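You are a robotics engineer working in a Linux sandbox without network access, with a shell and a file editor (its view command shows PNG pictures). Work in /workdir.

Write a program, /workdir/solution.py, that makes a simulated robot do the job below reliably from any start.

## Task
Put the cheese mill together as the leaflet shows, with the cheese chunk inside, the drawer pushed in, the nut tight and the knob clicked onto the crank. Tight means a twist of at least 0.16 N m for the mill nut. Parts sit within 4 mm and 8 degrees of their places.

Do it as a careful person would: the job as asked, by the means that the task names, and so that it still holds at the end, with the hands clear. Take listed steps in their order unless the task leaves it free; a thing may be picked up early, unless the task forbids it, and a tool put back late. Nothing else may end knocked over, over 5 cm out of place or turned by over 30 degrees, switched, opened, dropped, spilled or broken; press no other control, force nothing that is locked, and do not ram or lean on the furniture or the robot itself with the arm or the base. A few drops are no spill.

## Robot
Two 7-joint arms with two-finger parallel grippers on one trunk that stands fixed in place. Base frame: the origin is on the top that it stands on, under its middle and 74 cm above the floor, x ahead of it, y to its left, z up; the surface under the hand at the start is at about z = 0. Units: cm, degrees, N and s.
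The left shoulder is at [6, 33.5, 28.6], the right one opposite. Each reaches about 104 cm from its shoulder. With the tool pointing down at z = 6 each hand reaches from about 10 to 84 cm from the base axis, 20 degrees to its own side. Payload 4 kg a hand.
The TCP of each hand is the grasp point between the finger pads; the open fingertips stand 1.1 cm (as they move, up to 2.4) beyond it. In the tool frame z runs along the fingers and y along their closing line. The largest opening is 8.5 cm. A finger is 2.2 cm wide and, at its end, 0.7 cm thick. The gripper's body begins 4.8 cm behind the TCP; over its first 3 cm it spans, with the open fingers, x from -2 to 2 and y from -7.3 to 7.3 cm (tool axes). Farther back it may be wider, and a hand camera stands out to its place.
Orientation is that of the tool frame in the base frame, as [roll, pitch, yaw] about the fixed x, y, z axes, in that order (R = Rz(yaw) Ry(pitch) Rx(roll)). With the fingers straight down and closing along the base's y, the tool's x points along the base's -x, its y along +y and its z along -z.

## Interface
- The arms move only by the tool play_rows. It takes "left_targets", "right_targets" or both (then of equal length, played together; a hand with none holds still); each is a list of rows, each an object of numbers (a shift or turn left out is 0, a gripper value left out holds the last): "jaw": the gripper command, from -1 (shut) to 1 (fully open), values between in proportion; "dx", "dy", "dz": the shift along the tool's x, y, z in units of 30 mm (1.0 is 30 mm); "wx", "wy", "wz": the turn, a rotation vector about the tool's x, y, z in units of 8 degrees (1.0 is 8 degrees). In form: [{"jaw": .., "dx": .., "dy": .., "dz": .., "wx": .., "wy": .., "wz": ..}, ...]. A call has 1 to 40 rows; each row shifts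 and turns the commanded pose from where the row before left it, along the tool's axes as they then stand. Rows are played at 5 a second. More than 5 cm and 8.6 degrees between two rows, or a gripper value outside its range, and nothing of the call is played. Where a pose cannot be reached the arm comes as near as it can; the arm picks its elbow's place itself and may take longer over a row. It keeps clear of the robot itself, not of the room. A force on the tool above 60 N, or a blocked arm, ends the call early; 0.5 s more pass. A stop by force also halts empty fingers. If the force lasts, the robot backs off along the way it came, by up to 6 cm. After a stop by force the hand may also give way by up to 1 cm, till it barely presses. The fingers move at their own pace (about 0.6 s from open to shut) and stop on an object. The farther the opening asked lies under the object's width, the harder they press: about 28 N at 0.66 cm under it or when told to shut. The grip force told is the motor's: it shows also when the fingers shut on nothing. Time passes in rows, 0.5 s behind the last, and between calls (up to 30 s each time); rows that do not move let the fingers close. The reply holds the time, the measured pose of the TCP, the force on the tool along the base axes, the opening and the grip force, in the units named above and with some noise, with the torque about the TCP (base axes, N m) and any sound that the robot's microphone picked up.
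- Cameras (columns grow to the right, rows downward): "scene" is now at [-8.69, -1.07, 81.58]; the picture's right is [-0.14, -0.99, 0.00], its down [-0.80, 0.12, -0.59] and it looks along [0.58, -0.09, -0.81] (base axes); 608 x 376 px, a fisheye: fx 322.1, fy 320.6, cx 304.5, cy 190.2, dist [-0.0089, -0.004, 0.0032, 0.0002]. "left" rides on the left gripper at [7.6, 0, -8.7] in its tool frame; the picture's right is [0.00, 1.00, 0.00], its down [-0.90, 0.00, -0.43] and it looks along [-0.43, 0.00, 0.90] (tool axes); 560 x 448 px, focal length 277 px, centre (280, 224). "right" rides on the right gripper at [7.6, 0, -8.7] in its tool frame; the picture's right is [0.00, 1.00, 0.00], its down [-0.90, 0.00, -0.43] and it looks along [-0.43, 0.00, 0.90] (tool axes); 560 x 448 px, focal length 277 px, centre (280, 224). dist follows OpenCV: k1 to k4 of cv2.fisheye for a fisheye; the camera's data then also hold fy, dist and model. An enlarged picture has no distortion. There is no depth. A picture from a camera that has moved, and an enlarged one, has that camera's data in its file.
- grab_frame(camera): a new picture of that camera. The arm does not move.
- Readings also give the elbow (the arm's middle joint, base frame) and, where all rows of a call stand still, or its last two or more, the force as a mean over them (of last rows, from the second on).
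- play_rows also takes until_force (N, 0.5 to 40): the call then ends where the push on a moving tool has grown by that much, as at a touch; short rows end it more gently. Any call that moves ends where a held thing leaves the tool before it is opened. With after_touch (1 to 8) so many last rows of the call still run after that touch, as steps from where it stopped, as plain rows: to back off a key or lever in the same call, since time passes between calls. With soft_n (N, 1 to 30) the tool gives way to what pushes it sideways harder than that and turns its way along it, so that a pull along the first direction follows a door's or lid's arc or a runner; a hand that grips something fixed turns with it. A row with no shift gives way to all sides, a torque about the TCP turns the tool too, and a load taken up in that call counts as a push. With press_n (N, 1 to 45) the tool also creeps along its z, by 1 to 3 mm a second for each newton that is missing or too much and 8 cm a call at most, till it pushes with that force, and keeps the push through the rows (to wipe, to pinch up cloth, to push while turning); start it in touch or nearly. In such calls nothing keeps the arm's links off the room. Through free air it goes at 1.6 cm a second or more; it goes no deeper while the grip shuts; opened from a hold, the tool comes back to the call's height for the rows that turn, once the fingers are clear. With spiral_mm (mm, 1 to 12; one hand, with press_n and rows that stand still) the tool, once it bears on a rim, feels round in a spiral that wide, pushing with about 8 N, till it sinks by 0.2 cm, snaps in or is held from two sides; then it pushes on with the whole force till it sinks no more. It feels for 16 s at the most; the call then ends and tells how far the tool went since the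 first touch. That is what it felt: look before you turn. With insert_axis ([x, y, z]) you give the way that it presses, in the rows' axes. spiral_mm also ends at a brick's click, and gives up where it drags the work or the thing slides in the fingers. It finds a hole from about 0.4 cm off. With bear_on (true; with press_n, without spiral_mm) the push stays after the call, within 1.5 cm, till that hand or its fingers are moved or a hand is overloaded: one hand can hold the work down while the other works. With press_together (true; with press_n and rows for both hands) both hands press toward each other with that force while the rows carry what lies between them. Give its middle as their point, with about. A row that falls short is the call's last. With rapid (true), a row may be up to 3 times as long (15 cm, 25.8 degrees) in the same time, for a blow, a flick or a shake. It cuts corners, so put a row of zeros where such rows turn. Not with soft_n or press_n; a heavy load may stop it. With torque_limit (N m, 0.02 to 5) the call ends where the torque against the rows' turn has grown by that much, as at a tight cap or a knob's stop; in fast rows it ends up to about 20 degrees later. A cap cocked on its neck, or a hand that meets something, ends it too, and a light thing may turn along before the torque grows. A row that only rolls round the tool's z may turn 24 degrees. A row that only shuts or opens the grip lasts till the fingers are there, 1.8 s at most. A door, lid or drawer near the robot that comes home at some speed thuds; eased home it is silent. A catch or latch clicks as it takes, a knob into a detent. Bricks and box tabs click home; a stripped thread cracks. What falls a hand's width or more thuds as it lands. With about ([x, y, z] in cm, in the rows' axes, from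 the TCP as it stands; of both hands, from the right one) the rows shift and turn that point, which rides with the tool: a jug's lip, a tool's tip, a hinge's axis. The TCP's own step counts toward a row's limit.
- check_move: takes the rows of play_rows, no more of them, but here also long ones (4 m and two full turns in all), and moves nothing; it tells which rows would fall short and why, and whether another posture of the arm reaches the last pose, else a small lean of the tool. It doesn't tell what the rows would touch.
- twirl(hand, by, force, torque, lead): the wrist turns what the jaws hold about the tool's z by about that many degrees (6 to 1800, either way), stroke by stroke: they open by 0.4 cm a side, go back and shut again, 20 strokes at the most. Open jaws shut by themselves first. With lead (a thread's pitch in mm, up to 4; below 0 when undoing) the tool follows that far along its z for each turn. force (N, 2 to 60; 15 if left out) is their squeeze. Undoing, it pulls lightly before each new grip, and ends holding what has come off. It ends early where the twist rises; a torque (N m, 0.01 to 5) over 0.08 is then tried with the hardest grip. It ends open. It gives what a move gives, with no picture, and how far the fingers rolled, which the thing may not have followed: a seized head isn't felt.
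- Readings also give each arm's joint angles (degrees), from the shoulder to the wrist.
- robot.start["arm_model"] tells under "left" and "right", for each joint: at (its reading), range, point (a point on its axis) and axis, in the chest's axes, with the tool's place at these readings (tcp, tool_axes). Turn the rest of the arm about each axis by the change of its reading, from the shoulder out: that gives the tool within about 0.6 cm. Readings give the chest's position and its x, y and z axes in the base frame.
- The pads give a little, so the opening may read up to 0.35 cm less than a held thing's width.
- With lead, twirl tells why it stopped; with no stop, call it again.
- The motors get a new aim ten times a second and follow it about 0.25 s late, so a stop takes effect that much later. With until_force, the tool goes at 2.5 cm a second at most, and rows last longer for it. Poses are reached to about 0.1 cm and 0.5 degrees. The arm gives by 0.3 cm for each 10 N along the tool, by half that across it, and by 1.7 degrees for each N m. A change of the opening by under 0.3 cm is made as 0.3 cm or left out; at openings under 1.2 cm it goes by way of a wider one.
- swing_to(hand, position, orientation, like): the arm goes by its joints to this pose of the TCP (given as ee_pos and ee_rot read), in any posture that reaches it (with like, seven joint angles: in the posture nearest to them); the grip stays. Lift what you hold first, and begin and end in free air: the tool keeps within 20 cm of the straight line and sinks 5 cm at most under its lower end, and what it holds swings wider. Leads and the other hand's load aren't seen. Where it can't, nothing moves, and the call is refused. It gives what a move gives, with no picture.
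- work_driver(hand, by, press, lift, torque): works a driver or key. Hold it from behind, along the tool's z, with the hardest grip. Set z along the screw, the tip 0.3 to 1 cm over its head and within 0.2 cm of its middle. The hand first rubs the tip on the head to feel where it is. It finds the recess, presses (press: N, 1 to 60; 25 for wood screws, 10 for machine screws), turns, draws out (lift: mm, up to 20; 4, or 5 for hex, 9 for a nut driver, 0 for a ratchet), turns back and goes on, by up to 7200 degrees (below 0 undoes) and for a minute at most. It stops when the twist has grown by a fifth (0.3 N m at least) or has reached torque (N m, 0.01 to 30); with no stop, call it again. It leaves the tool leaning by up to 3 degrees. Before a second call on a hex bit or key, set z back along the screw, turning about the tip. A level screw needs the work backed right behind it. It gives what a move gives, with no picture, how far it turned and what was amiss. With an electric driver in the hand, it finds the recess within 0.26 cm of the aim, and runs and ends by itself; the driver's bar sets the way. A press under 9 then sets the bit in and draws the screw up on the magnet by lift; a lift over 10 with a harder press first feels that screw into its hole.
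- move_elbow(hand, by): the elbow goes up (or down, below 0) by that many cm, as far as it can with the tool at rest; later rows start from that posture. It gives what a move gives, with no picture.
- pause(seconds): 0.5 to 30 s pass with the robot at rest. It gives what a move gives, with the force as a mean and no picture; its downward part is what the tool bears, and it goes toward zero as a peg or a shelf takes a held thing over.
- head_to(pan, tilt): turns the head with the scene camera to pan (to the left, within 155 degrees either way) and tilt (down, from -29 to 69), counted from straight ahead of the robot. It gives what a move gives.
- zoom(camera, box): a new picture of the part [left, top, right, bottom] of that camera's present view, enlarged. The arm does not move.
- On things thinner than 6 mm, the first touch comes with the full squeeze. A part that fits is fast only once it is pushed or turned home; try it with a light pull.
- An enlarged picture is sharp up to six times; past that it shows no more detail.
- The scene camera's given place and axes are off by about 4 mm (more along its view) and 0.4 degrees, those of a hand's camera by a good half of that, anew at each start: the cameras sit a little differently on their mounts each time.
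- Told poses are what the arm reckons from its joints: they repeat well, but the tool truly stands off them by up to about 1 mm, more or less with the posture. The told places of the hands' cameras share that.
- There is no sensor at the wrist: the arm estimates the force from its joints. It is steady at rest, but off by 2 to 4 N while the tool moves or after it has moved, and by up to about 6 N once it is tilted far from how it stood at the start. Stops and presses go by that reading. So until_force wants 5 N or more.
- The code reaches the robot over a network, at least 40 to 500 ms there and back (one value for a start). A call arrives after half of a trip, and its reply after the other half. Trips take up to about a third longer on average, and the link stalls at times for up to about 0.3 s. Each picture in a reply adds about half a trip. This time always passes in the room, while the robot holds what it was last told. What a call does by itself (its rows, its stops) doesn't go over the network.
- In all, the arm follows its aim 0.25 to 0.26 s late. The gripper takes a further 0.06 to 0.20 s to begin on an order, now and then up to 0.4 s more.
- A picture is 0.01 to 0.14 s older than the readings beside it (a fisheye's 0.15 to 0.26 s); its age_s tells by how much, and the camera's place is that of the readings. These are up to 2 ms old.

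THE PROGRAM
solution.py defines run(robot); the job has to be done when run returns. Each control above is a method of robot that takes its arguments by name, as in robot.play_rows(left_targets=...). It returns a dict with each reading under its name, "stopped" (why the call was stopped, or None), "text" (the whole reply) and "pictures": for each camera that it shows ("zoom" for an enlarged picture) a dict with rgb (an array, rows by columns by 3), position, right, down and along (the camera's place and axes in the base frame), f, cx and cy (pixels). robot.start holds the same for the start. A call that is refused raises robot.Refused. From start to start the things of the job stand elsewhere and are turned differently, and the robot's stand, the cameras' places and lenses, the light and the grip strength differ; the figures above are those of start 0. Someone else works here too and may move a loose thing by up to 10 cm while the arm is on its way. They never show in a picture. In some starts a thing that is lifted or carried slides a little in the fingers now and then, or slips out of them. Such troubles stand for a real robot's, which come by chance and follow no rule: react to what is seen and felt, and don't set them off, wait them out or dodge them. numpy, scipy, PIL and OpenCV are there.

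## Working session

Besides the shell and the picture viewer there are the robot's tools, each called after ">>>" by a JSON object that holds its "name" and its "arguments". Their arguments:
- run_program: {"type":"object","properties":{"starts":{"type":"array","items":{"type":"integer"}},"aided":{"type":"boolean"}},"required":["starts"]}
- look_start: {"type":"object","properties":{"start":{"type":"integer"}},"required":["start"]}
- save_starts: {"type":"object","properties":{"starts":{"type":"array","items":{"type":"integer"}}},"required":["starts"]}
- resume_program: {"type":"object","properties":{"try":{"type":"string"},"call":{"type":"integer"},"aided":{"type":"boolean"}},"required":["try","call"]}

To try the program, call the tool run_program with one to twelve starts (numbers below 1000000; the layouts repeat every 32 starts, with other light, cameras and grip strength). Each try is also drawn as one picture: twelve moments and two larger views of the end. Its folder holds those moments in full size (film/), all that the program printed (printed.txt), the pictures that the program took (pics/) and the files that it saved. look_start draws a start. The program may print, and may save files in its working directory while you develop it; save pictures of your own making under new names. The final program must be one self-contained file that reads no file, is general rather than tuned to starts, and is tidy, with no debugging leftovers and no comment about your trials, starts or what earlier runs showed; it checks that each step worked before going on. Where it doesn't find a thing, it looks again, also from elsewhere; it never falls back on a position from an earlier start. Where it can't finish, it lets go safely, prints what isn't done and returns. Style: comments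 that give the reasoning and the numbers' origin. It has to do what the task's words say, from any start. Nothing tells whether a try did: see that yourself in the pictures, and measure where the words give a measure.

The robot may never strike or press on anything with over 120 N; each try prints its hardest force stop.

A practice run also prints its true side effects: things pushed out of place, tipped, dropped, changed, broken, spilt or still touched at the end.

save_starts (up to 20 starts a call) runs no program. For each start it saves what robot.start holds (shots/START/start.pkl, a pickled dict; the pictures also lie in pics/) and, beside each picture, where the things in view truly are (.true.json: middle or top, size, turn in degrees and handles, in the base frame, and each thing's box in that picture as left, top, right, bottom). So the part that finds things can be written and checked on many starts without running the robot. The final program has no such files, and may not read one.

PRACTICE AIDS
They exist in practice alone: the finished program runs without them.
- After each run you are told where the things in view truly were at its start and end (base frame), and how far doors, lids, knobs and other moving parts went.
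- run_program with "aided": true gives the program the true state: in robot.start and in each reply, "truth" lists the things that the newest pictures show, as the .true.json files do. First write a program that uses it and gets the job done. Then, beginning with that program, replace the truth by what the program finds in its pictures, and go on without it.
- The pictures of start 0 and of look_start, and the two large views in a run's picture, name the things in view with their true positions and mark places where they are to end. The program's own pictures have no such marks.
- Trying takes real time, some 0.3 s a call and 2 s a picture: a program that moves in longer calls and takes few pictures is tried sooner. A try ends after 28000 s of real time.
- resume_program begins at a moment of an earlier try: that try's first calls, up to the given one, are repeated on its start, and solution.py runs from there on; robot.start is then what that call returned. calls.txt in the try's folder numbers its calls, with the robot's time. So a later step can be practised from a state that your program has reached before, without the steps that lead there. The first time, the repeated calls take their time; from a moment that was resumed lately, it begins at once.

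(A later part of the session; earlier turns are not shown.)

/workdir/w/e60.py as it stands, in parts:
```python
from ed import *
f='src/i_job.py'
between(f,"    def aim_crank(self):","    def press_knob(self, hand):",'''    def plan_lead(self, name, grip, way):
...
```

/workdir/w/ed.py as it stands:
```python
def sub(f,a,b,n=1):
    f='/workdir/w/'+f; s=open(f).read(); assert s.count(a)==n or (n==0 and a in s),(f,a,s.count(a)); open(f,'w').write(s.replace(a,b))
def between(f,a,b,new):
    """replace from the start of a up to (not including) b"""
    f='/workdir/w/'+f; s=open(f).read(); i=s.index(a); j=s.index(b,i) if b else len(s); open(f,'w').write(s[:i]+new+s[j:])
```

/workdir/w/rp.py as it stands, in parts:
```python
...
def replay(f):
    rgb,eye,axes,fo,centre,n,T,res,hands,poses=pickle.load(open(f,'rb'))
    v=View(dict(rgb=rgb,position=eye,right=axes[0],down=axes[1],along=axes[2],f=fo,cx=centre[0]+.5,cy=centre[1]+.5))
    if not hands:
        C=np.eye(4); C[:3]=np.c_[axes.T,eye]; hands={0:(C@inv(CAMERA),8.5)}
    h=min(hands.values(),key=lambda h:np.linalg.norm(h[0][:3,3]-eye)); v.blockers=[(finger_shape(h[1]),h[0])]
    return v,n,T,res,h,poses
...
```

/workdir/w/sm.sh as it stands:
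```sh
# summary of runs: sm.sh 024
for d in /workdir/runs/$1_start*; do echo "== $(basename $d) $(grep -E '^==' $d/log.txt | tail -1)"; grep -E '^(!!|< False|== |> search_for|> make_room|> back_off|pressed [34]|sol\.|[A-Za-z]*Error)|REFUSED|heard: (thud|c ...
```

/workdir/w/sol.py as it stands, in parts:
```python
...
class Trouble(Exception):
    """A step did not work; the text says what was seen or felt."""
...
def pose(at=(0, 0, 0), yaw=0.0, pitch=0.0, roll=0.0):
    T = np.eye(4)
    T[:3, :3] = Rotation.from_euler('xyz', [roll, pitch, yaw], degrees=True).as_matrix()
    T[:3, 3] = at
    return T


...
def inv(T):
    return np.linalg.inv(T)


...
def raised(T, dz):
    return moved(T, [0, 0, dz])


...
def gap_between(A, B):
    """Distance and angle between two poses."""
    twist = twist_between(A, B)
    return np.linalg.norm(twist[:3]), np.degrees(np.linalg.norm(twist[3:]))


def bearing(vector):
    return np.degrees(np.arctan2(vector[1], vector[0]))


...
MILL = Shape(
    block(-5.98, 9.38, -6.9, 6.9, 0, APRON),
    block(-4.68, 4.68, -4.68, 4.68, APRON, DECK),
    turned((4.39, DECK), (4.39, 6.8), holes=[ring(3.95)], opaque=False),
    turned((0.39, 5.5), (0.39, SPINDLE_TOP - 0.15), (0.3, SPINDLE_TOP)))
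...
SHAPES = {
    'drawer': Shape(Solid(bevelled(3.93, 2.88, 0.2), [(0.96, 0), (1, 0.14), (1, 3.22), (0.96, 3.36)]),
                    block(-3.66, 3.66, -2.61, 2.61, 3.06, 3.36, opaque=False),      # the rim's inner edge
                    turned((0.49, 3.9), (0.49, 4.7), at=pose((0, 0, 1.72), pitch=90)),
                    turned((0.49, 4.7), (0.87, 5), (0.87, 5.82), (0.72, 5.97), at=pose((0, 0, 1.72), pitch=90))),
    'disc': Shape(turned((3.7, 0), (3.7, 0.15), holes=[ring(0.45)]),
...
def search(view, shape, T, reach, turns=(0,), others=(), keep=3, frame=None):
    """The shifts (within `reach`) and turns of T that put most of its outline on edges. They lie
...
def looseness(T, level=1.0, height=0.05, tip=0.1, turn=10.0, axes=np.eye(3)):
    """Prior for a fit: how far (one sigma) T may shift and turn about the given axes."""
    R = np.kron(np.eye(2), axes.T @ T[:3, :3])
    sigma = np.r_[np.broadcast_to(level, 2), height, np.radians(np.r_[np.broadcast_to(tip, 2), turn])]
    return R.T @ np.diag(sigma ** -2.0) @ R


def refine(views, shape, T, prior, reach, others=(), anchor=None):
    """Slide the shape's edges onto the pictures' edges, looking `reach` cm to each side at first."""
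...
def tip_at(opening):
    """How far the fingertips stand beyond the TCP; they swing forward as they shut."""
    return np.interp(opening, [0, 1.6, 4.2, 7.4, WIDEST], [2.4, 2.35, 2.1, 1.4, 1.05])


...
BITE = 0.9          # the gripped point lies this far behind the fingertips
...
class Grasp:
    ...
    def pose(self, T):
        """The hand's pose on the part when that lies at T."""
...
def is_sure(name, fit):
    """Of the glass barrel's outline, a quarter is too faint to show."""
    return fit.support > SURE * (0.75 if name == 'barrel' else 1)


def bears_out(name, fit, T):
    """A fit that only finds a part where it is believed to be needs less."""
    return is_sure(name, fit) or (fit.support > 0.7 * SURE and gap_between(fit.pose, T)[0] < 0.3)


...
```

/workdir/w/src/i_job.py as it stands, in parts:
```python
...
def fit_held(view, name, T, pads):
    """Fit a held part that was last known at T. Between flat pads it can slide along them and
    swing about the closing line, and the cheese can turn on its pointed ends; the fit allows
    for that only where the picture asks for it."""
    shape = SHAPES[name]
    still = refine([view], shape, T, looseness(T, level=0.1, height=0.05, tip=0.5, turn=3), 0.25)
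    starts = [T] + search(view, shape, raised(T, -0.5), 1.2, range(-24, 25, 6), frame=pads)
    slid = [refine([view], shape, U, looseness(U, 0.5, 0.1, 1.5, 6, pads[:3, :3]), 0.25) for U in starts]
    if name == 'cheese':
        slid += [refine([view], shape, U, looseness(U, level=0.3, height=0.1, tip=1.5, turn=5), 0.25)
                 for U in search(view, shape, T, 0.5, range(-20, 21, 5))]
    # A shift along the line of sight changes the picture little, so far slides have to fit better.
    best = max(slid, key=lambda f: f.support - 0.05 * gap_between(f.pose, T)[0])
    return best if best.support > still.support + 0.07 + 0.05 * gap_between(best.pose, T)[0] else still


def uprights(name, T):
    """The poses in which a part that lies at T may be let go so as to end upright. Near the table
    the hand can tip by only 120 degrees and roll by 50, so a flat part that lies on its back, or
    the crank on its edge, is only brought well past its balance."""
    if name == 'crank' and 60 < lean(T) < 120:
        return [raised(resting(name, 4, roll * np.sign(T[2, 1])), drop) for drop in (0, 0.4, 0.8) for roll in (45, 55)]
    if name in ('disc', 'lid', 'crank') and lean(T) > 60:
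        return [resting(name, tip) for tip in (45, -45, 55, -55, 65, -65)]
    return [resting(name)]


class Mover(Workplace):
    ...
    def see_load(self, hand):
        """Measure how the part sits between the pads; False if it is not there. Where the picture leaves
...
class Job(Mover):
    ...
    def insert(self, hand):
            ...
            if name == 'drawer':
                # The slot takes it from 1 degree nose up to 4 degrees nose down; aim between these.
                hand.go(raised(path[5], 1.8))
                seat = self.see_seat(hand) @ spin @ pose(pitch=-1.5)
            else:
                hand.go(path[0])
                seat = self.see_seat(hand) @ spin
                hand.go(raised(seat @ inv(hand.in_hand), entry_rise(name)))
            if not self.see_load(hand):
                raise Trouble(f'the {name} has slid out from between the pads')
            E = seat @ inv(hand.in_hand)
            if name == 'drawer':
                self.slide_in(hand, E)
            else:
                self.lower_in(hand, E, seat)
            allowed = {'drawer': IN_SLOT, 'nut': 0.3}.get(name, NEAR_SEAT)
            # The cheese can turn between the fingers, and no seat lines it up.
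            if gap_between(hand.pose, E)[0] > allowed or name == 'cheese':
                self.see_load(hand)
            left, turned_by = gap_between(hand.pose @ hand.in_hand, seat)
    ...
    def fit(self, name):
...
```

```bash
cd /workdir; sh w/sm.sh 050 | cut -c1-700; for s in 21 54; do sed -n '/^> push_drawer/,/^> confirm/p' runs/050_start$s/log.txt | cut -c1-150 | head -52; done; grep -h '@@ out' runs/050_*/log.txt | tr '\n' ';'
```

```text
== 050_start117 == end at call 490 cpu 114 mem 282 175
[drawer]> back_off right;< False;> back_off right;< False;> search_for drawer;> back_off right;[disc][cheese][barrel][plate][lid][crank]> back_off left;[nut][knob]> search_for knob;> back_off left;[end]> back_off left;> back_off right;
== 050_start21 == end at call 490 cpu 87 mem 289 194
[drawer]> back_off right;[disc]!! take : the disc slipped out of the fingers;> back_off right;> search_for disc ;[cheese][barrel][plate][lid][crank]> back_off left;[nut][knob]> search_for knob;> back_off left;[end]> back_off left;> back_off right;
== 050_start53 == end at call 440 cpu 77 mem 293 194
[drawer]> back_off right;[disc][cheese][barrel][plate][lid][crank]> back_off left;[nut][knob]> search_for knob;> back_off left;[end]> back_off left;> back_off right;
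== 050_start54 == end at call 406 cpu 56 mem 262 202
[drawer][disc][cheese][barrel][plate][lid][crank][nut][knob]> back_off left;[end]> back_off left;> back_off right;
== 050_start55 == end at call 525 cpu 90 mem 289 192
[drawer][disc]!! take : the disc slipped out of the fingers;> back_off left;> search_for disc ;[cheese][barrel]!! insert : the barrel stopped 11.7 cm short of its seat;> back_off left;> search_for barrel;< False;> back_off left;#285 REFUSED;> back_off left;[plate][lid][crank][nut][knob]> back_off left;[end]> back_off left;> back_off right;
== 050_start85 == end at call 449 cpu 77 mem 281 194
[drawer]> back_off right;[disc][cheese]< False;> back_off left;[barrel][plate][lid][crank]> back_off left;[nut][knob]!! take : the knob slipped out of the fingers;> back_off left;> search_for knob ;> back_off left;[end]> back_off left;> back_off right;
> push_drawer
@@ out 6.44 true [6.27 0.12 0.01]
> lead drawer  right  
#83 t191 r jaw-0.28  [16.10 -0.02 21.99] [179.9 -5.9 -179.7] F[-1 0 -1] o3.08 
#84 t193 r swing_to  [10.24 0.03 18.13] [-179.9 -9.8 -179.7] F[-1 0 -1] o3.08 q[73 15 -1 116 -12 52 114] 
#85 t195 r 6r  [10.35 -0.01 7.12] [-179.9 -9.9 -179.8] F[-1 1 0] o3.08 
#86 t197 r 8r {'until_force': 9} [10.32 -0.01 4.19] [-179.9 -9.9 -179.8] F[-2 1 0] o3.08 
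#87 t199 r jaw-1.00  [10.33 -0.01 4.20] [-179.9 -9.9 -179.7] F[-1 1 0] o1.76 
#88 t200 r 3r {'until_force': 14} [11.00 0.05 4.16] [-180.0 -9.8 -179.8] F[-2 2 0] o1.76 
#89 t202 r 3r {'until_force': 14} [11.64 -0.00 4.17] [-180.0 -9.9 -179.7] F[-4 -1 2] o1.76 
#90 t203 r 3r {'until_force': 14} [12.50 0.04 4.16] [-180.0 -9.8 -179.8] F[-2 1 4] o1.76 
#91 t205 r 3r {'until_force': 14} [13.03 0.03 4.16] [-180.0 -9.9 -179.8] F[-3 1 3] o1.76 
#92 t206 r 3r {'until_force': 14} [13.76 -0.02 4.15] [-180.0 -9.9 -179.7] F[-4 1 2] o1.76 
#93 t208 r jaw-0.28  [13.78 -0.03 4.14] [-180.0 -9.9 -179.7] F[-2 1 -2] o3.08 
#94 t210 r 5r  [13.87 0.03 6.62] [-180.0 -9.9 -179.7] F[-2 -1 -1] o3.08 
#95 t212 r 3r  [13.83 0.01 11.58] [179.9 -9.9 -179.7] F[-1 1 -1] o3.08 
@@ out 2.94 true [2.87 0.04 0.01]
> lead drawer  right  
#96 t213 r jaw-0.28  [13.83 0.00 11.54] [180.0 -9.9 -179.7] F[-1 1 -1] o3.08 
#97 t215 r swing_to  [13.56 0.04 18.17] [-179.9 -0.1 -180.0] F[-1 1 -0] o3.08 q[78 14 2 117 -1 50 104] 
#98 t217 r 6r  [13.56 -0.02 7.14] [-179.7 -0.1 180.0] F[-1 2 0] o3.08 
#99 t219 r 8r {'until_force': 9} [13.55 -0.01 4.21] [-179.8 -0.1 180.0] F[-2 1 0] o3.08 
#100 t221 r jaw-1.00  [13.58 0.01 4.21] [-179.8 -0.1 180.0] F[-2 1 0] o1.76 
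#101 t222 r 1r {'until_force': 14} [13.77 -0.01 4.20] [-179.8 -0.1 -179.9] F[-1 1 -0] o1.76 
#102 t223 r 2r {'until_force': 14} [14.19 0.08 4.21] [-179.8 -0.1 180.0] F[-2 -0 4] o1.76 
#103 t224 r 1r {'until_force': 14} [14.50 -0.03 4.21] [-179.8 -0.1 180.0] F[-1 -0 2] o1.76 
#104 t225 r 1r {'until_force': 14} [14.69 -0.02 4.19] [-179.8 0.0 180.0] F[-2 -0 3] o1.76 
#105 t226 r 2r {'until_force': 14} [15.01 0.06 4.18] [-179.8 -0.1 -179.9] F[-3 -1 6] o1.76 
#106 t228 r jaw-0.28  [15.06 0.05 4.17] [-179.8 -0.1 180.0] F[-0 0 -0] o3.08 
#107 t230 r 5r  [15.09 0.10 6.52] [-179.8 -0.1 180.0] F[-1 -0 -1] o3.08 
#108 t232 r 3r  [15.07 0.08 11.60] [-179.8 -0.1 180.0] F[-2 1 -1] o3.08 
@@ out 1.44 true [1.37 -0.05 0.02]
#109 t233 r jaw-1.00  [15.07 0.08 11.56] [-179.8 -0.1 180.0] F[-2 1 -1] o0.0 
#110 t235 r swing_to  [12.48 0.02 18.36] [180.0 0.0 -180.0] F[0 1 0] o0.0 q[78 13 -0 117 0 50 101] 
#111 t237 r 6r  [12.48 0.02 7.80] [-179.9 -0.1 -180.0] F[-1 0 0] o0.0 
#112 t240 r 9r {'until_force': 14} [12.51 0.01 4.28] [-179.9 0.0 -180.0] F[-1 0 -1] o0.0 
#113 t245 r 23r {'until_force': 12} [15.46 -0.00 4.33] [-179.9 -0.2 -179.7] F[-3 2 -1] o0.0 stopped in row 20 (right hand): the force on the tool chan
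#114 t246 r 2r  [12.44 0.01 4.34] [-179.9 -0.1 -179.7] F[-1 2 -1] o0.0 
#115 t248 r 7r  [12.53 -0.01 18.38] [180.0 -0.3 -179.7] F[0 0 -0] o0.0 
#116 t250 r jaw1.00  [12.56 0.04 18.30] [180.0 0.2 -180.0] F[-1 0 0] o8.51 
> confirm right drawer
> push_drawer
@@ out 6.5 true [6.48 0.05 -0.00]
> lead drawer  left  
#78 t180 l jaw-0.28  [59.80 4.21 21.05] [-179.9 -1.5 89.7] F[-2 0 -0] o3.09 
#79 t182 l swing_to  [60.05 10.09 18.19] [-179.9 -0.2 89.7] F[-0 2 0] o3.09 q[27 43 8 65 -6 72 -109] 
#80 t184 l 6r  [60.02 10.05 7.14] [-179.9 -0.3 89.7] F[-0 1 -2] o3.09 
#81 t186 l 8r {'until_force': 9} [60.15 10.07 4.20] [-179.9 -0.3 89.7] F[-2 1 -2] o3.09 
#82 t187 l jaw-1.00  [60.16 10.10 4.18] [-179.9 0.2 89.7] F[-1 3 -1] o1.77 
#83 t188 l 3r {'until_force': 14} [60.05 9.35 4.18] [-179.9 0.2 89.7] F[-2 3 0] o1.77 
#84 t190 l 3r {'until_force': 14} [60.05 8.67 4.17] [-179.9 0.2 89.7] F[-0 2 0] o1.77 
#85 t191 l 3r {'until_force': 14} [60.03 8.02 4.18] [-179.9 0.2 89.7] F[-2 2 -1] o1.77 
#86 t192 l 3r {'until_force': 14} [60.10 7.29 4.15] [-179.9 0.2 89.7] F[-2 1 -1] o1.77 
#87 t194 l 3r {'until_force': 14} [60.03 6.59 4.19] [-179.9 0.2 89.7] F[0 -2 0] o1.77 
#88 t195 l jaw-0.28  [60.03 6.59 4.30] [-179.9 0.2 89.7] F[0 -0 -0] o3.0 
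#89 t196 l 5r  [60.01 6.64 6.74] [-179.9 0.2 89.7] F[-1 0 -0] o3.0 
#90 t198 l 3r  [60.05 6.61 11.81] [-179.9 0.2 89.7] F[-0 2 -1] o3.0 
@@ out 3.0 true [2.98 0.06 0.00]
> lead drawer  left  
#91 t199 l jaw-0.28  [60.05 6.61 11.80] [-179.9 0.2 89.7] F[-0 2 -1] o3.0 
#92 t200 l swing_to  [60.00 6.55 18.18] [180.0 0.2 89.6] F[-1 1 -0] o3.0 q[30 45 10 61 -7 74 -111] 
#93 t202 l 6r  [60.11 6.63 7.07] [-179.9 0.2 89.7] F[0 1 -1] o3.0 
#94 t204 l 8r {'until_force': 9} [60.03 6.56 4.29] [-179.9 0.2 89.7] F[-1 2 1] o3.0 
#95 t206 l jaw-1.00  [60.03 6.59 4.26] [-179.9 0.2 89.7] F[-0 2 1] o1.77 
#96 t207 l 2r {'until_force': 14} [60.04 6.30 4.27] [-179.9 0.2 89.7] F[-2 3 3] o1.77 
#97 t208 l 2r {'until_force': 14} [60.07 6.02 4.26] [-179.9 0.2 89.7] F[-2 4 4] o1.77 
#98 t209 l 2r {'until_force': 14} [60.10 5.68 4.27] [-179.9 0.2 89.6] F[-2 4 3] o1.77 
#99 t210 l 2r {'until_force': 14} [60.06 5.38 4.25] [180.0 0.2 89.7] F[-1 5 4] o1.77 
#100 t211 l 2r {'until_force': 14} [60.04 5.08 4.24] [180.0 0.2 89.7] F[-2 5 5] o1.77 
#101 t212 l jaw-0.28  [60.00 5.05 4.23] [-179.9 0.1 89.7] F[-1 2 -1] o3.0 
#102 t214 l 5r  [60.01 5.04 6.44] [180.0 0.2 89.7] F[-0 3 -1] o3.0 
#103 t216 l 3r  [59.97 5.07 11.37] [-179.9 0.1 89.7] F[-0 1 -1] o3.0 
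@@ out 1.5 true [1.48 0.05 0.01]
#104 t217 l jaw-1.00  [60.05 5.05 11.42] [-179.9 0.1 89.7] F[-0 1 -1] o0.0 
#105 t218 l swing_to  [60.05 7.68 18.37] [180.0 0.2 89.7] F[-1 0 -1] o0.0 q[29 45 9 63 -7 73 -110] 
#106 t220 l 6r  [60.03 7.64 7.81] [180.0 0.2 89.7] F[-1 0 -0] o0.0 
#107 t223 l 9r {'until_force': 14} [60.08 7.63 4.43] [180.0 0.1 89.7] F[0 1 0] o0.0 
#108 t229 l 23r {'until_force': 12} [60.13 4.47 4.39] [-179.7 -0.5 90.0] F[-2 3 -2] o0.0 stopped in row 23 (left hand): the force on the tool changed 
#109 t230 l 2r  [59.94 7.66 4.44] [-179.7 0.1 90.0] F[-3 0 0] o0.0 
#110 t232 l 7r  [60.13 7.73 18.34] [179.9 -0.1 90.0] F[-1 1 0] o0.0 
#111 t234 l jaw1.00  [60.14 7.71 18.36] [179.9 -0.1 90.0] F[-1 1 0] o8.52 
> confirm left drawer
@@ out 6.68 true [6.76 -0.22 0.00];@@ out 3.18 true [3.16 -0.04 0.01];@@ out 0.68 true [0.76 -0.14 0.02];@@ out 6.44 true [6.27 0.12 0.01];@@ out 2.94 true [2.87 0.04 0.01];@@ out 1.44 true [1.37 -0.05 0.02];@@ out 6.63 true [6.52 -0.04 0.01];@@ out 3.13 true [3.02 -0.03 0.01];@@ out 0.63 true [0.52 -0.03 0.02];@@ out 6.5 true [6.48 0.05 -0.00];@@ out 3.0 true [2.98 0.06 0.00];@@ out 1.5 true [1.48 0.05 0.01];@@ out 6.49 true [6.49 0.13 -0.00];@@ out 2.99 true [2.99 0.03 0.01];@@ out 1.49 true [1.39 -0.08 0.01];@@ out 6.57 true [6.50 0.04 0.00];@@ out 3.07 true [3.00 0.04 0.01];@@ out 0.57 true [0.40 0.03 0.02];
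```

```bash
cd /workdir; sed -n '/^== barrel/,/^== plate/p' runs/050_start55/log.txt | cut -c1-190 | grep -vE 'fit[0-9]+ watch' | head -90
```

```text
== barrel at call 205 cpu 44 mem 289 181
> fit barrel
> take barrel left w7.4 tilt 35 slant 0 seat True
#206 t370 l jaw1.00  [27.90 -7.52 22.44] [-179.6 -20.6 89.8] F[-2 -0 2] o8.52 
#207 t372 l swing_to  [36.01 8.29 19.62] [179.8 -34.9 90.9] F[-2 2 3] o8.52 q[62 38 14 86 13 86 -145] 
   fit50 inspect barrel sup 0.68 seen 1.00 [35.93 8.56 -0.11] [-0.0 -0.0 1.0] moved [-0.01 0.02 -0.05] 0.0deg err[-0.08 0.06 -0.11]
#210 t373 l 1r  [35.87 8.23 19.49] [179.8 -35.0 90.9] F[-2 2 3] o8.52 
#211 t375 l 5r  [35.96 8.27 10.19] [179.8 -35.1 90.9] F[-1 1 2] o8.52 
   fit51 inspect barrel sup 0.83 seen 1.00 [35.94 8.60 -0.15] [-0.1 -0.1 1.0] moved [0.01 0.04 -0.05] 0.1deg err[-0.07 0.10 -0.15]
#213 t376 l 1r  [35.90 8.38 9.27] [179.8 -35.0 90.9] F[-0 -1 4] o8.52 
#214 t379 l 10r {'until_force': 9} [35.90 8.35 5.47] [179.8 -35.0 90.9] F[-3 0 3] o8.52 
#215 t380 l jaw-1.00  [35.91 8.34 5.47] [179.9 -35.0 90.9] F[-2 -0 3] o7.4 
#216 t382 l 5r  [35.98 8.24 10.29] [179.8 -34.9 90.9] F[-2 0 1] o7.4 
#217 t384 l 5r  [35.93 8.34 19.39] [179.8 -35.0 90.9] F[-1 0 0] o7.4 
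> insert left
#218 t386 l swing_to  [34.37 -8.61 29.42] [162.3 -31.5 70.7] F[-3 1 1] o7.4 q[86 36 22 70 21 87 -136] 
#219 t387 l swing_to  [23.98 -8.90 24.93] [179.9 -35.0 44.8] F[-3 0 -0] o7.4 q[89 37 9 75 22 90 -130] 
#220 t388 l 1r  [24.05 -8.93 25.04] [180.0 -34.9 44.7] F[-2 0 -1] o7.4 
   fit52 see_seat spindle sup 0.84 seen 1.00 [27.95 -4.88 0.01] [-0.0 -0.2 179.9] moved [-0.00 0.10 0.00] 0.0deg
#222 t389 l 3r  [27.85 -5.06 24.41] [180.0 -34.7 44.8] F[-3 -1 0] o7.4 
   fit53 see_load barrel sup 0.15 seen 0.88 [28.02 -4.89 18.78] [-0.4 0.2 -45.5] moved [0.01 0.01 -0.00] 0.5deg err[1.35 1.32 0.98]
#224 t391 l 23r {'until_force': 7} [27.65 -5.33 23.52] [179.8 -34.4 44.7] F[-2 0 -1] o7.4 stopped in row 5 (left hand): the force on the tool changed by as much as was asked; the commanded p
   fit54 see_load barrel sup 0.26 seen 0.85 [27.89 -5.13 17.06] [10.6 0.0 -45.2] moved [0.09 0.07 -0.84] 11.3deg err[1.03 1.02 -0.20]
#226 t393 l 2r  [27.67 -5.34 24.41] [179.3 -34.0 45.0] F[-2 1 -1] o7.4 
#227 t394 l 3r  [23.95 -8.90 25.05] [179.8 -34.3 44.8] F[-2 -1 1] o7.4 
   fit55 see_seat spindle sup 0.85 seen 1.00 [27.91 -4.89 0.00] [-0.0 -0.2 179.9] moved [-0.04 0.09 0.00] 0.0deg
#229 t395 l 3r  [27.83 -5.04 24.24] [179.7 -34.3 44.7] F[-2 0 0] o7.4 
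   fit56 see_load barrel sup 0.25 seen 0.85 [27.86 -4.99 17.34] [5.9 -0.2 -45.5] moved [-0.12 -0.07 -1.28] 6.7deg err[1.10 1.16 -0.68]
#231 t397 l 23r {'until_force': 7} [27.77 -5.17 23.43] [179.8 -34.2 44.7] F[-3 -0 2] o7.4 stopped in row 5 (left hand): the force on the tool changed by as much as was asked; the commanded p
   fit57 see_load barrel sup 0.16 seen 0.88 [27.91 -5.10 17.79] [-0.9 -0.0 -45.2] moved [0.01 -0.05 -0.01] 0.1deg err[1.55 1.43 0.59]
#233 t399 l 2r  [27.81 -5.15 24.40] [179.5 -33.4 44.9] F[-2 1 -1] o7.4 
#234 t400 l 3r  [23.97 -8.90 25.07] [179.6 -34.3 44.9] F[-3 2 0] o7.4 
   fit58 see_seat spindle sup 0.87 seen 1.00 [27.94 -4.84 0.00] [-0.0 -0.2 179.9] moved [-0.02 0.13 0.00] 0.0deg
#236 t401 l 3r  [27.89 -5.00 24.23] [179.6 -34.2 44.9] F[-3 -1 1] o7.4 
   fit59 see_load barrel sup 0.12 seen 0.88 [28.06 -4.94 18.60] [-0.9 -0.2 -45.0] moved [0.03 -0.04 -0.01] 0.2deg err[1.49 1.41 0.60]
#238 t403 l 23r {'until_force': 7} [27.79 -5.05 23.46] [179.6 -34.3 44.9] F[-2 1 0] o7.4 stopped in row 4 (left hand): the force on the tool changed by as much as was asked; the commanded po
   fit60 see_load barrel sup 0.16 seen 0.88 [27.90 -5.04 17.84] [-0.8 -0.3 -45.1] moved [-0.04 -0.10 0.00] 0.1deg err[1.53 1.41 0.54]
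#240 t405 l 2r  [27.87 -5.07 24.37] [179.2 -34.0 45.1] F[-2 0 -1] o7.4 
#241 t406 l 3r  [23.98 -8.85 25.06] [179.6 -34.2 44.9] F[-3 1 2] o7.4 
   fit61 see_seat spindle sup 0.85 seen 1.00 [27.95 -4.91 0.01] [-0.0 -0.2 179.9] moved [0.00 0.07 0.01] 0.0deg
#243 t408 l 3r  [27.85 -5.12 24.32] [179.5 -34.1 45.0] F[-2 3 -1] o7.4 
   fit62 see_load barrel sup 0.12 seen 0.88 [28.00 -5.12 18.69] [-1.0 -0.3 -45.3] moved [-0.00 -0.09 -0.01] 0.2deg err[1.63 1.44 0.49]
#245 t410 l 23r {'until_force': 7} [27.81 -5.11 23.28] [179.9 -34.5 44.7] F[-3 0 -1] o7.4 stopped in row 5 (left hand): the force on the tool changed by as much as was asked; the commanded p
   fit63 see_load barrel sup 0.16 seen 0.88 [27.93 -5.08 17.65] [-0.6 0.0 -45.3] moved [-0.03 -0.11 -0.00] 0.1deg err[1.55 1.45 0.45]
#247 t411 l 3r  [27.86 -5.09 24.37] [179.5 -34.1 44.9] F[-2 -0 -0] o7.4 
!! Trouble in insert : the barrel stopped 11.7 cm short of its seat
> back_off left
> set_down left 
#248 t413 l swing_to  [35.60 -4.81 28.79] [162.4 -30.6 70.5] F[-3 -0 -0] o7.4 q[84 32 21 79 23 81 -137] 
#249 t414 l swing_to  [33.26 10.96 19.66] [-179.9 -34.9 89.8] F[-3 -1 2] o7.4 q[62 33 11 94 15 82 -148] 
   fit64 see_load barrel sup 0.07 seen 0.88 [33.28 11.23 14.03] [-0.2 0.1 -0.0] moved [0.03 0.03 -0.01] 0.1deg err[0.08 2.25 0.53]
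#251 t417 l 7r  [33.25 10.89 7.26] [-179.9 -35.2 89.8] F[-3 1 7] o7.4 
   fit65 see_load barrel sup 0.07 seen 0.88 [33.25 11.14 1.64] [0.0 0.2 -0.0] moved [0.01 -0.03 -0.00] 0.2deg err[-0.03 2.23 0.24]
#253 t420 l 8r {'until_force': 7} [33.16 10.83 5.68] [180.0 -35.1 89.8] F[-2 1 5] o7.4 
#254 t421 l 2r  [33.22 10.88 5.61] [-179.8 -35.0 89.6] F[-3 -1 5] o7.4 
#255 t422 l jaw1.00  [33.22 10.89 5.49] [-179.8 -35.0 89.6] F[-2 -1 2] o8.52 
#256 t423 l 6r  [33.22 9.29 8.03] [-179.8 -34.9 89.6] F[-2 1 2] o8.52 
#257 t425 l 6r  [33.17 10.98 19.63] [-179.8 -35.0 89.6] F[-3 1 2] o8.52 
> take barrel left w7.4 tilt 35 slant 0 seat True
#258 t428 l jaw1.00  [33.17 10.97 19.60] [-179.8 -35.0 89.6] F[-3 1 2] o8.52 
#259 t429 l swing_to  [33.17 10.89 19.64] [-179.9 -35.1 74.9] F[-3 1 1] o8.52 q[65 30 7 100 22 77 -143] 
   fit67 inspect barrel sup 0.13 seen 1.00 [33.71 9.26 0.00] [-0.0 -0.0 0.0] moved [0.49 -1.92 0.00] 0.0deg err[0.41 0.86 -0.20]
> search_for barrel
#262 t431 l jaw1.00  [33.19 10.90 19.62] [-179.9 -35.1 75.0] F[-3 1 1] o8.52 
#263 t433 l swing_to  [33.23 8.32 28.98] [-179.9 -24.8 89.9] F[-2 1 3] o8.52 q[57 23 4 85 13 91 -145] 
> identify barrel 
#265 t435 l jaw1.00  [33.22 8.32 28.95] [-179.9 -25.0 89.9] F[-2 1 3] o8.52 
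#266 t437 l swing_to  [33.75 12.55 19.44] [-179.7 -0.2 90.1] F[-3 1 0] o8.52 q[37 13 2 114 -0 53 -126] 
#268 t438 l jaw1.00  [33.74 12.52 19.45] [-179.7 -0.2 90.0] F[-3 0 0] o8.52 
#269 t442 l swing_to  [37.22 10.53 19.36] [179.8 0.1 30.2] F[-3 1 2] o8.52 q[28 18 -9 108 3 54 -69] 
   ident2 barrel sup 0.52 lean 90 low -0.04 [33.27 8.43 3.68] true [33.30 8.40 3.70]
< False
> back_off left
> take barrel left w7.4 tilt 60 slant 10 seat False
#271 t452 l jaw1.00  [37.21 10.53 19.38] [179.8 0.1 30.2] F[-3 1 2] o8.52 
#272 t456 l swing_to  [59.97 52.58 23.02] [-155.4 -37.9 -16.8] F[-3 1 -1] o8.52 q[-17 20 4 117 62 -2 -34] 
#273 t459 l swing_to  [54.66 34.77 15.52] [-160.2 -37.7 -63.4] F[-4 2 -2] o8.52 q[-15 27 10 125 92 -38 -22] 
#274 t461 l swing_to  [33.40 19.22 17.99] [-179.8 -59.8 -90.4] F[-2 2 -2] o8.52 q[-12 33 18 134 120 -75 -9] 
   fit69 inspect barrel sup 0.49 seen 1.00 [33.27 4.82 3.64] [-149.5 89.8 -59.9] moved [0.00 -0.04 -0.02] 0.4deg err[-0.01 -0.08 -0.07]
#277 t463 l 1r  [33.34 19.07 17.81] [-179.9 -59.8 -90.4] F[-1 0 -0] o8.52 
#278 t465 l 6r  [33.31 10.51 10.37] [180.0 -59.9 -90.4] F[-3 0 -1] o8.52 
   fit70 inspect barrel sup 0.49 seen 1.00 [33.28 4.90 3.46] [-29.5 89.8 60.2] moved [0.01 0.08 -0.18] 0.3deg err[-0.00 -0.00 -0.23]
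#280 t467 l 1r  [33.34 10.57 8.90] [179.9 -59.9 -90.4] F[-3 1 -1] o8.52 
#281 t470 l 13r {'until_force': 9} [33.34 10.50 3.80] [180.0 -59.9 -90.4] F[-2 2 0] o8.52 
#282 t472 l jaw-1.00  [33.33 10.50 3.81] [180.0 -59.8 -90.4] F[-2 1 -0] o7.4 
#283 t474 l 7r  [33.29 10.53 10.15] [180.0 -59.8 -90.4] F[-3 0 -2] o7.4 
#284 t475 l 6r  [33.37 19.22 17.76] [180.0 -59.8 -90.4] F[-2 1 -2] o7.4 
> set_down left 
#285 swing_to REFUSED it found no way there; nothing moved
#286 t481 l swing_to  [35.53 17.29 18.93] [-143.5 5.3 148.4] F[-1 1 -2] o7.4 q[13 24 20 116 138 -70 65] 
```

```bash
cd /workdir; cat w/rp.py; d=runs/050_start55; python3 w/mont.py /tmp/m.png 3 0.75 $d/fit053_*.jpg $d/fit059_*.jpg $d/fit064_*.jpg; sed -n '/^def search/,/^def locate/p' w/src/c_view.py; grep -h 'see_load' runs/04[0-9]_*/log.txt runs/050_*/log.txt runs/03[2-9]_*/log.txt | awk '$5<0.45{print $3,$5,$(NF-2),$(NF-1),$NF}' | tr '\n' ';'; grep -h 'see_load' runs/04[0-9]_*/log.txt runs/050_*/log.txt runs/03[2-9]_*/log.txt | wc -l
```

```text
from dev import *
def replay(f):
    rgb,eye,axes,fo,centre,n,T,res,hands,poses=pickle.load(open(f,'rb'))
    v=View(dict(rgb=rgb,position=eye,right=axes[0],down=axes[1],along=axes[2],f=fo,cx=centre[0]+.5,cy=centre[1]+.5))
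    if not hands:
        C=np.eye(4); C[:3]=np.c_[axes.T,eye]; hands={0:(C@inv(CAMERA),8.5)}
    h=min(hands.values(),key=lambda h:np.linalg.norm(h[0][:3,3]-eye)); v.blockers=[(finger_shape(h[1]),h[0])]
    return v,n,T,res,h,poses
def ps(T): return str(T[:3,3])+str(Rotation.from_matrix(T[:3,:3]).as_euler('xyz',degrees=True).round(1))
def search(view, shape, T, reach, turns=(0,), others=(), keep=3, frame=None):
    """The shifts (within `reach`) and turns of T that put most of its outline on edges. They lie
    in the x-y plane of `frame`, which is level through the shape's middle if left out."""
    middle = apply(T, shape.middle)
    frame = pose(middle) if frame is None else frame
    scale = view.scale(middle)
    step = max(reach / 8, 1.2 / scale)
    grid = np.arange(-np.ceil(reach / step), np.ceil(reach / step) + 1) * step
    shifts = np.array([(x, y, 0) for x in grid for y in grid]) @ frame[:3, :3].T
    found = []
    for turn in turns:
        U = frame @ pose(yaw=turn) @ inv(frame) @ T
        i = seen_edges(view, shape, U, others)
        if len(i) < 10:
            continue
        i = i[::1 + len(i) // 250]
        points = apply(U, shape.points[i])
        normals, stretch = view.normals(points, shape.tangents[i] @ U[:3, :3].T)
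        strength = view.edge_strength(view.project(points + shifts[:, None]), normals, 0.6 * step * scale)
        weight = stretch * shape.lengths[i]
        score = (strength / (np.abs(strength) + 8)) @ weight / weight.sum()
        table = score.reshape(len(grid), -1).astype(np.float32)
        peaks = np.flatnonzero(table >= cv2.dilate(table, np.ones((3, 3))))
        found += [(score[k], moved(U, shifts[k])) for k in peaks[np.argsort(-score[peaks])[:keep]]]
    return [U for _, U in sorted(found, key=lambda f: -f[0])[:keep]] or [T]


def looseness(T, level=1.0, height=0.05, tip=0.1, turn=10.0, axes=np.eye(3)):
    """Prior for a fit: how far (one sigma) T may shift and turn about the given axes."""
    R = np.kron(np.eye(2), axes.T @ T[:3, :3])
    sigma = np.r_[np.broadcast_to(level, 2), height, np.radians(np.r_[np.broadcast_to(tip, 2), turn])]
    return R.T @ np.diag(sigma ** -2.0) @ R


def refine(views, shape, T, prior, reach, others=(), anchor=None):
    """Slide the shape's edges onto the pictures' edges, looking `reach` cm to each side at first."""
    anchor = T if anchor is None else anchor
    info, support, seen = np.zeros((6, 6)), 0.0, 0.0
    for narrowing in (1, 0.6, 0.35, 0.2, 0.1):
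        rows, matched, shown, whole = [], 0.0, 1e-9, 1e-9
        for view in views:
            i = seen_edges(view, shape, T, others)
            if len(i) < 10:
                continue
            points = apply(T, shape.points[i])
            scale = view.scale(points.mean(0))
            span = max(reach * narrowing * scale, 2.5)
            uv = view.project(points)
            normals, stretch = view.normals(points, shape.tangents[i] @ T[:3, :3].T)
            steps = np.linspace(-span, span, 21)
            strength = view.edge_strength(uv[:, None] + steps[:, None] * normals[:, None],
                                          normals[:, None], span / 4)
            peak = (strength[:, 1:-1] >= strength[:, :-2]) & (strength[:, 1:-1] >= strength[:, 2:])
            merit = np.sqrt(strength[:, 1:-1].clip(0)) * peak * np.exp(-(steps[1:-1] / span) ** 2)
            k = merit.argmax(1) + 1
            a, b, c = (strength[np.arange(len(k)), k + d] for d in (-1, 0, 1))
            offset = steps[k] + (span / 20 * (a - c) / np.minimum(a - 2 * b + c, -1e-6)).clip(-1, 1)
            # Grain makes edges of about 3 grey levels; real ones count in full from about 10.
            trust = np.clip((b - 2) / 8, 0, 1) * (merit.max(1) > 0)
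            pixels = stretch * shape.lengths[i]
            rows.append((view, i, uv + offset[:, None] * normals, normals,
                         trust * np.minimum(pixels / 6, 1), max(span / 4, 0.7)))
            near = np.abs(offset) < max(1.2, 0.03 * scale)
            matched += pixels @ (near * np.clip((b - 2) / 3, 0, 1) * (merit.max(1) > 0))
            shown += pixels.sum()
            whole += pixels.sum() * len(shape.edges(T, view.eye)) / len(i)
        support, seen = matched / shown, shown / whole
        for _ in range(3):
            info, pull = np.zeros((6, 6)), np.zeros(6)
            for view, i, target, normals, weight, tolerance in rows:
                points = apply(T, shape.points[i])
                uv = view.project(points)
                miss = ((target - uv) * normals).sum(1)
                depth = (points - view.eye) @ view.axes[2]
                slope = (view.f * normals @ view.axes[:2]
                         - ((uv - view.centre) * normals).sum(1)[:, None] * view.axes[2]) / depth[:, None]
                slope = slope @ T[:3, :3]
                J = np.c_[slope, np.cross(shape.points[i], slope)]
                # The errors of neighbouring samples go together, so ten count as one.
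                w = weight / (tolerance ** 2 + miss ** 2) / 10
                info += J.T @ (J * w[:, None])
                pull += J.T @ (w * miss)
            T = twisted(T, np.linalg.solve(info + prior, pull + prior @ twist_between(T, anchor)))
    return Fit(T, support, seen, shown, info)


def locate(views, shape, T, reach, turns=(0,), others=(), **loose):
knob 0.16 err[0.17 -0.44 -4.06];drawer 0.44 err[0.13 0.08 -0.07];barrel 0.15 err[1.35 1.32 0.98];barrel 0.26 err[1.03 1.02 -0.20];barrel 0.25 err[1.10 1.16 -0.68];barrel 0.16 err[1.55 1.43 0.59];barrel 0.12 err[1.49 1.41 0.60];barrel 0.16 err[1.53 1.41 0.54];barrel 0.12 err[1.63 1.44 0.49];barrel 0.16 err[1.55 1.45 0.45];barrel 0.07 err[0.08 2.25 0.53];barrel 0.07 err[-0.03 2.23 0.24];drawer 0.44 err[-0.05 0.03 -0.05];drawer 0.39 err[-0.03 1.97 -0.33];drawer 0.42 err[0.01 2.05 -0.52];833
```

View /tmp/m.png

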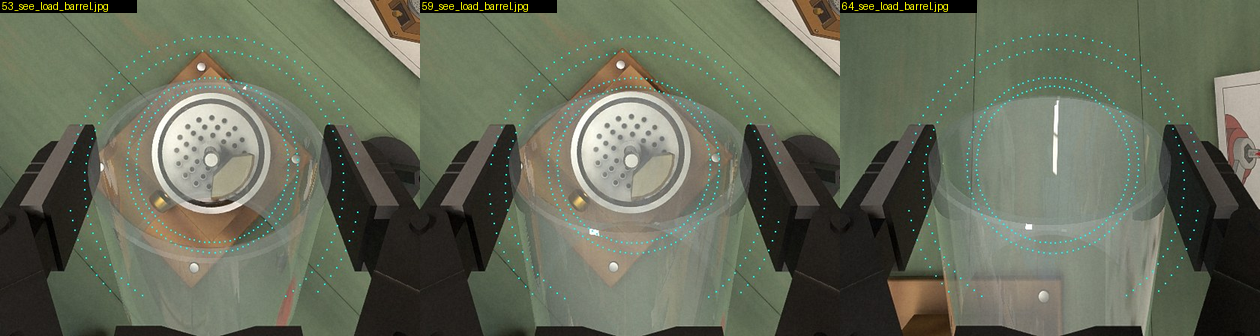

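```bash
cd /workdir/w; cat > t64.py <<'E'
from rp import *
import glob
for f in sorted(glob.glob('/workdir/runs/050_start55/fit0[56]*.pkl')):
    if not glob.glob(f[:-4]+'_see_load*'): continue
    v,n,T,res,h,poses=replay(f)
    v.blockers+=[(MILL,poses['mill'])]
    pads=h[0]@pose((0,0,tip_at(h[1])-BITE),roll=90); shape=SHAPES[n]; t0=time.time()
    starts=search(v,shape,raised(T,-0.5),1.2,range(-72,73,6),frame=pads,keep=5)
    out=[]
    for U in starts:
        F=refine([v],shape,U,looseness(U,0.5,0.1,1.5,6,pads[:3,:3]),0.25)
        D=inv(pads)@F.pose@inv(T)@pads
        out.append(f'{F.support:.2f}/{bearing(D[:,0]):.0f}/{D[:2,3].round(1)}')
    print(f[-10:],n,out,round(time.time()-t0,1))
E
OMP_NUM_THREADS=1 python3 t64.py | head -20
```

```text
fit053.pkl barrel ['0.28/0/[-1.2  0.7]', '0.26/-12/[-1.3  1.7]', '0.24/-1/[-1.5  0.6]', '0.21/0/[-1.1  0.5]', '0.29/-1/[-1.3  0.1]'] 0.4
fit054.pkl barrel ['0.65/54/[-1.5  0.9]', '0.41/55/[-1.4  1. ]', '0.26/-11/[-1.3  0.2]', '0.24/-19/[-1.4  1.4]', '0.25/-19/[-1.2  0.7]'] 0.4
fit056.pkl barrel ['0.63/54/[-1.4  0.9]', '0.30/60/[-1.4  1.2]', '0.23/-18/[-1.4  1.1]', '0.25/-7/[-1.3  0.7]', '0.23/-6/[-1.5  0.2]'] 0.4
fit057.pkl barrel ['0.29/-17/[-1.4  1. ]', '0.25/-11/[-1.3  0.4]', '0.26/-19/[-1.1  0.5]', '0.20/-18/[-1.4  1.4]', '0.62/55/[-1.4  0.9]'] 0.4
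fit059.pkl barrel ['0.61/55/[-1.5  0.9]', '0.34/60/[-1.5  1.3]', '0.25/-18/[-1.4  0.8]', '0.20/-13/[-1.3  1.6]', '0.24/-19/[-1.2  0.6]'] 0.4
fit060.pkl barrel ['0.38/60/[-1.4  1.2]', '0.27/-11/[-1.5  0.4]', '0.26/-19/[-1.1  0.4]', '0.24/-18/[-1.2  0.6]', '0.24/-18/[-1.4  1.2]'] 0.4
fit062.pkl barrel ['0.36/59/[-1.5  1.1]', '0.26/-18/[-1.4  1. ]', '0.23/-12/[-1.5  0.4]', '0.43/56/[-1.5  1. ]', '0.20/-18/[-1.3  1.4]'] 0.3
fit063.pkl barrel ['0.36/61/[-1.4  1.1]', '0.24/-19/[-1.1  0.4]', '0.26/-11/[-1.5  0.5]', '0.23/-12/[-1.4  1.7]', '0.27/-18/[-1.4  1.2]'] 0.4
fit064.pkl barrel ['0.49/59/[-1.4  0.9]', '0.31/53/[-1.6  0.9]', '0.34/55/[-1.6  1. ]', '0.16/48/[-1.6  0.5]', '0.16/-7/[-1.4  0.5]'] 0.4
fit065.pkl barrel ['0.53/62/[-1.3  0.7]', '0.36/65/[-1.3  0.8]', '0.19/55/[-1.5  0.5]', '0.21/54/[-0.6  0.7]', '0.13/-5/[-1.5  0.5]'] 0.4
```

```bash
cd /workdir/w; cat > e61.py <<'E'
from ed import *
f='src/i_job.py'
between(f,"    shape = SHAPES[name]\n    still =","def uprights(name, T):",'''    shape = SHAPES[name]

    def slides(starts):
        return [refine([view], shape, U, looseness(U, 0.5, 0.1, 1.5, 6, pads[:3, :3]), 0.25) for U in starts]

    def merit(fit):
        """A shift along the line of sight changes the picture little, so far slides have to fit better."""
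        return fit.support - 0.05 * gap_between(fit.pose, T)[0]

    still = refine([view], shape, T, looseness(T, level=0.1, height=0.05, tip=0.5, turn=3), 0.25)
    slid = slides([T] + search(view, shape, raised(T, -0.5), 1.2, range(-24, 25, 6), frame=pads))
    if name == 'cheese':
        slid += [refine([view], shape, U, looseness(U, level=0.3, height=0.1, tip=1.5, turn=5), 0.25)
                 for U in search(view, shape, T, 0.5, range(-20, 21, 5))]
    if not any(is_sure(name, fit) for fit in slid + [still]):
        # It may have gone as far as the pads still hold it, and have swung until it meets the palm.
        slid += slides(search(view, shape, T, 2, range(-72, 73, 4), keep=12, frame=pads))
    best = max(slid, key=merit)
    return best if merit(best) > still.support + 0.07 else still


''')
sub(f,'''            if not self.see_load(hand):
                raise Trouble(f'the {name} has slid out from between the pads')
            E = seat @ inv(hand.in_hand)
''','''            # The planned way leaves the hand room to make up for a swing of about 30 degrees.
            if not self.see_load(hand) or gap_between(hand.pose @ hand.in_hand, seat)[1] > 30:
                raise Trouble(f'the {name} has slid too far between the pads')
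            E = seat @ inv(hand.in_hand)
''')
E
python3 e61.py; sh build.sh; cat > t64.py <<'E'
from rp import *
import glob
fs=[f for f in sorted(glob.glob('/workdir/runs/0[345]*/fit*_see_load_*.jpg'))]
n=0
for j in fs:
    f=j[:j.index('_see_load')]+'.pkl'
    try: v,nm,T,res,h,poses=replay(f)
    except Exception as e: continue
    shape=SHAPES[nm]
    if refine([v], shape, res, looseness(res, level=0.1, height=0.05, tip=0.5, turn=3), 0.25).support>0.52: n+=1; continue
    v.blockers+=[(MILL,poses['mill'])]
    pads=h[0]@pose((0,0,tip_at(h[1])-BITE),roll=90); t0=time.time()
    F=fit_held(v,nm,T,pads); D=inv(pads)@F.pose@inv(T)@pads
    print(f[14:],nm,f'{F.support:.2f}/{bearing(D[:,0]):.0f}/{D[:2,3].round(1)}',bears_out(nm,F,T),'vs old %.1f %.0f'%gap_between(F.pose,res),round(time.time()-t0,1))
print(n)
E
OMP_NUM_THREADS=1 python3 t64.py 2>&1 | tail -50
```

```text
030_start12/fit158.pkl lid 0.48/-0/[-0.  -0.1] True vs old 0.0 0 0.2
032_start16/fit034.pkl drawer 0.54/-0/[-0. -0.] True vs old 0.0 0 0.2
032_start42/fit018.pkl drawer 0.50/1/[0.1 0.2] True vs old 0.0 0 0.9
032_start42/fit019.pkl drawer 0.46/-0/[-0.  -0.1] True vs old 0.0 0 0.9
032_start42/fit020.pkl drawer 0.53/-0/[-0.  0.] True vs old 0.0 0 0.2
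032_start42/fit021.pkl drawer 0.47/1/[ 0.1 -0. ] True vs old 0.0 0 0.2
032_start42/fit023.pkl drawer 0.48/0/[0. 0.] True vs old 0.0 0 0.9
032_start42/fit024.pkl drawer 0.51/0/[-0. -0.] True vs old 0.0 0 0.2
032_start42/fit027.pkl drawer 0.49/-0/[ 0. -0.] True vs old 0.0 0 0.2
033_start42/fit019.pkl drawer 0.54/2/[0.1 0.1] True vs old 0.0 0 0.2
037_start40/fit036.pkl drawer 0.56/-3/[-0.2  0.6] True vs old 0.0 0 0.2
037_start40/fit037.pkl drawer 0.59/-0/[ 0. -0.] True vs old 0.0 0 0.2
037_start42/fit019.pkl drawer 0.56/3/[0.1 0.1] True vs old 0.1 3 0.9
037_start42/fit021.pkl drawer 0.45/0/[ 0. -0.] True vs old 0.0 0 0.2
037_start42/fit023.pkl drawer 0.52/-0/[-0.  0.] True vs old 0.0 0 0.2
037_start42/fit025.pkl drawer 0.45/0/[ 0.1 -0. ] True vs old 0.0 0 0.2
039_start73/fit030.pkl drawer 0.54/18/[-0.2  1. ] True vs old 1.2 1 0.9
039_start73/fit031.pkl drawer 0.43/19/[ 0.3 -0.2] False vs old 0.1 3 0.9
045_start143/fit131.pkl knob 0.16/0/[0.1 0. ] False vs old 0.0 0 0.7
050_start117/fit033.pkl drawer 0.50/-44/[-1.7  1.6] False vs old 1.2 44 0.8
050_start21/fit026.pkl drawer 0.36/-0/[0.1 0. ] True vs old 0.3 4 0.8
050_start53/fit026.pkl drawer 0.40/-0/[ 0. -0.] True vs old 0.0 0 0.9
050_start55/fit053.pkl barrel 0.15/0/[0. 0.] False vs old 0.0 0 0.8
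050_start55/fit054.pkl barrel 0.66/54/[-1.5  0.9] True vs old 5.2 66 0.8
050_start55/fit056.pkl barrel 0.63/54/[-1.4  0.9] True vs old 5.1 61 0.9
050_start55/fit057.pkl barrel 0.16/-0/[-0. -0.] False vs old 0.0 0 0.8
050_start55/fit059.pkl barrel 0.12/-0/[-0. -0.] False vs old 0.0 0 0.8
050_start55/fit060.pkl barrel 0.35/-10/[-2.   1.5] False vs old 2.3 11 0.8
050_start55/fit062.pkl barrel 0.28/-16/[-1.3  0.5] False vs old 1.2 16 0.8
050_start55/fit063.pkl barrel 0.16/-0/[-0.1 -0.1] False vs old 0.0 0 0.8
050_start55/fit064.pkl barrel 0.48/59/[-1.4  0.9] True vs old 5.2 59 0.8
050_start55/fit065.pkl barrel 0.58/63/[-1.4  0.7] True vs old 5.5 63 0.8
050_start85/fit025.pkl drawer 0.49/0/[ 0.  -0.1] True vs old 0.0 0 0.9
952
```

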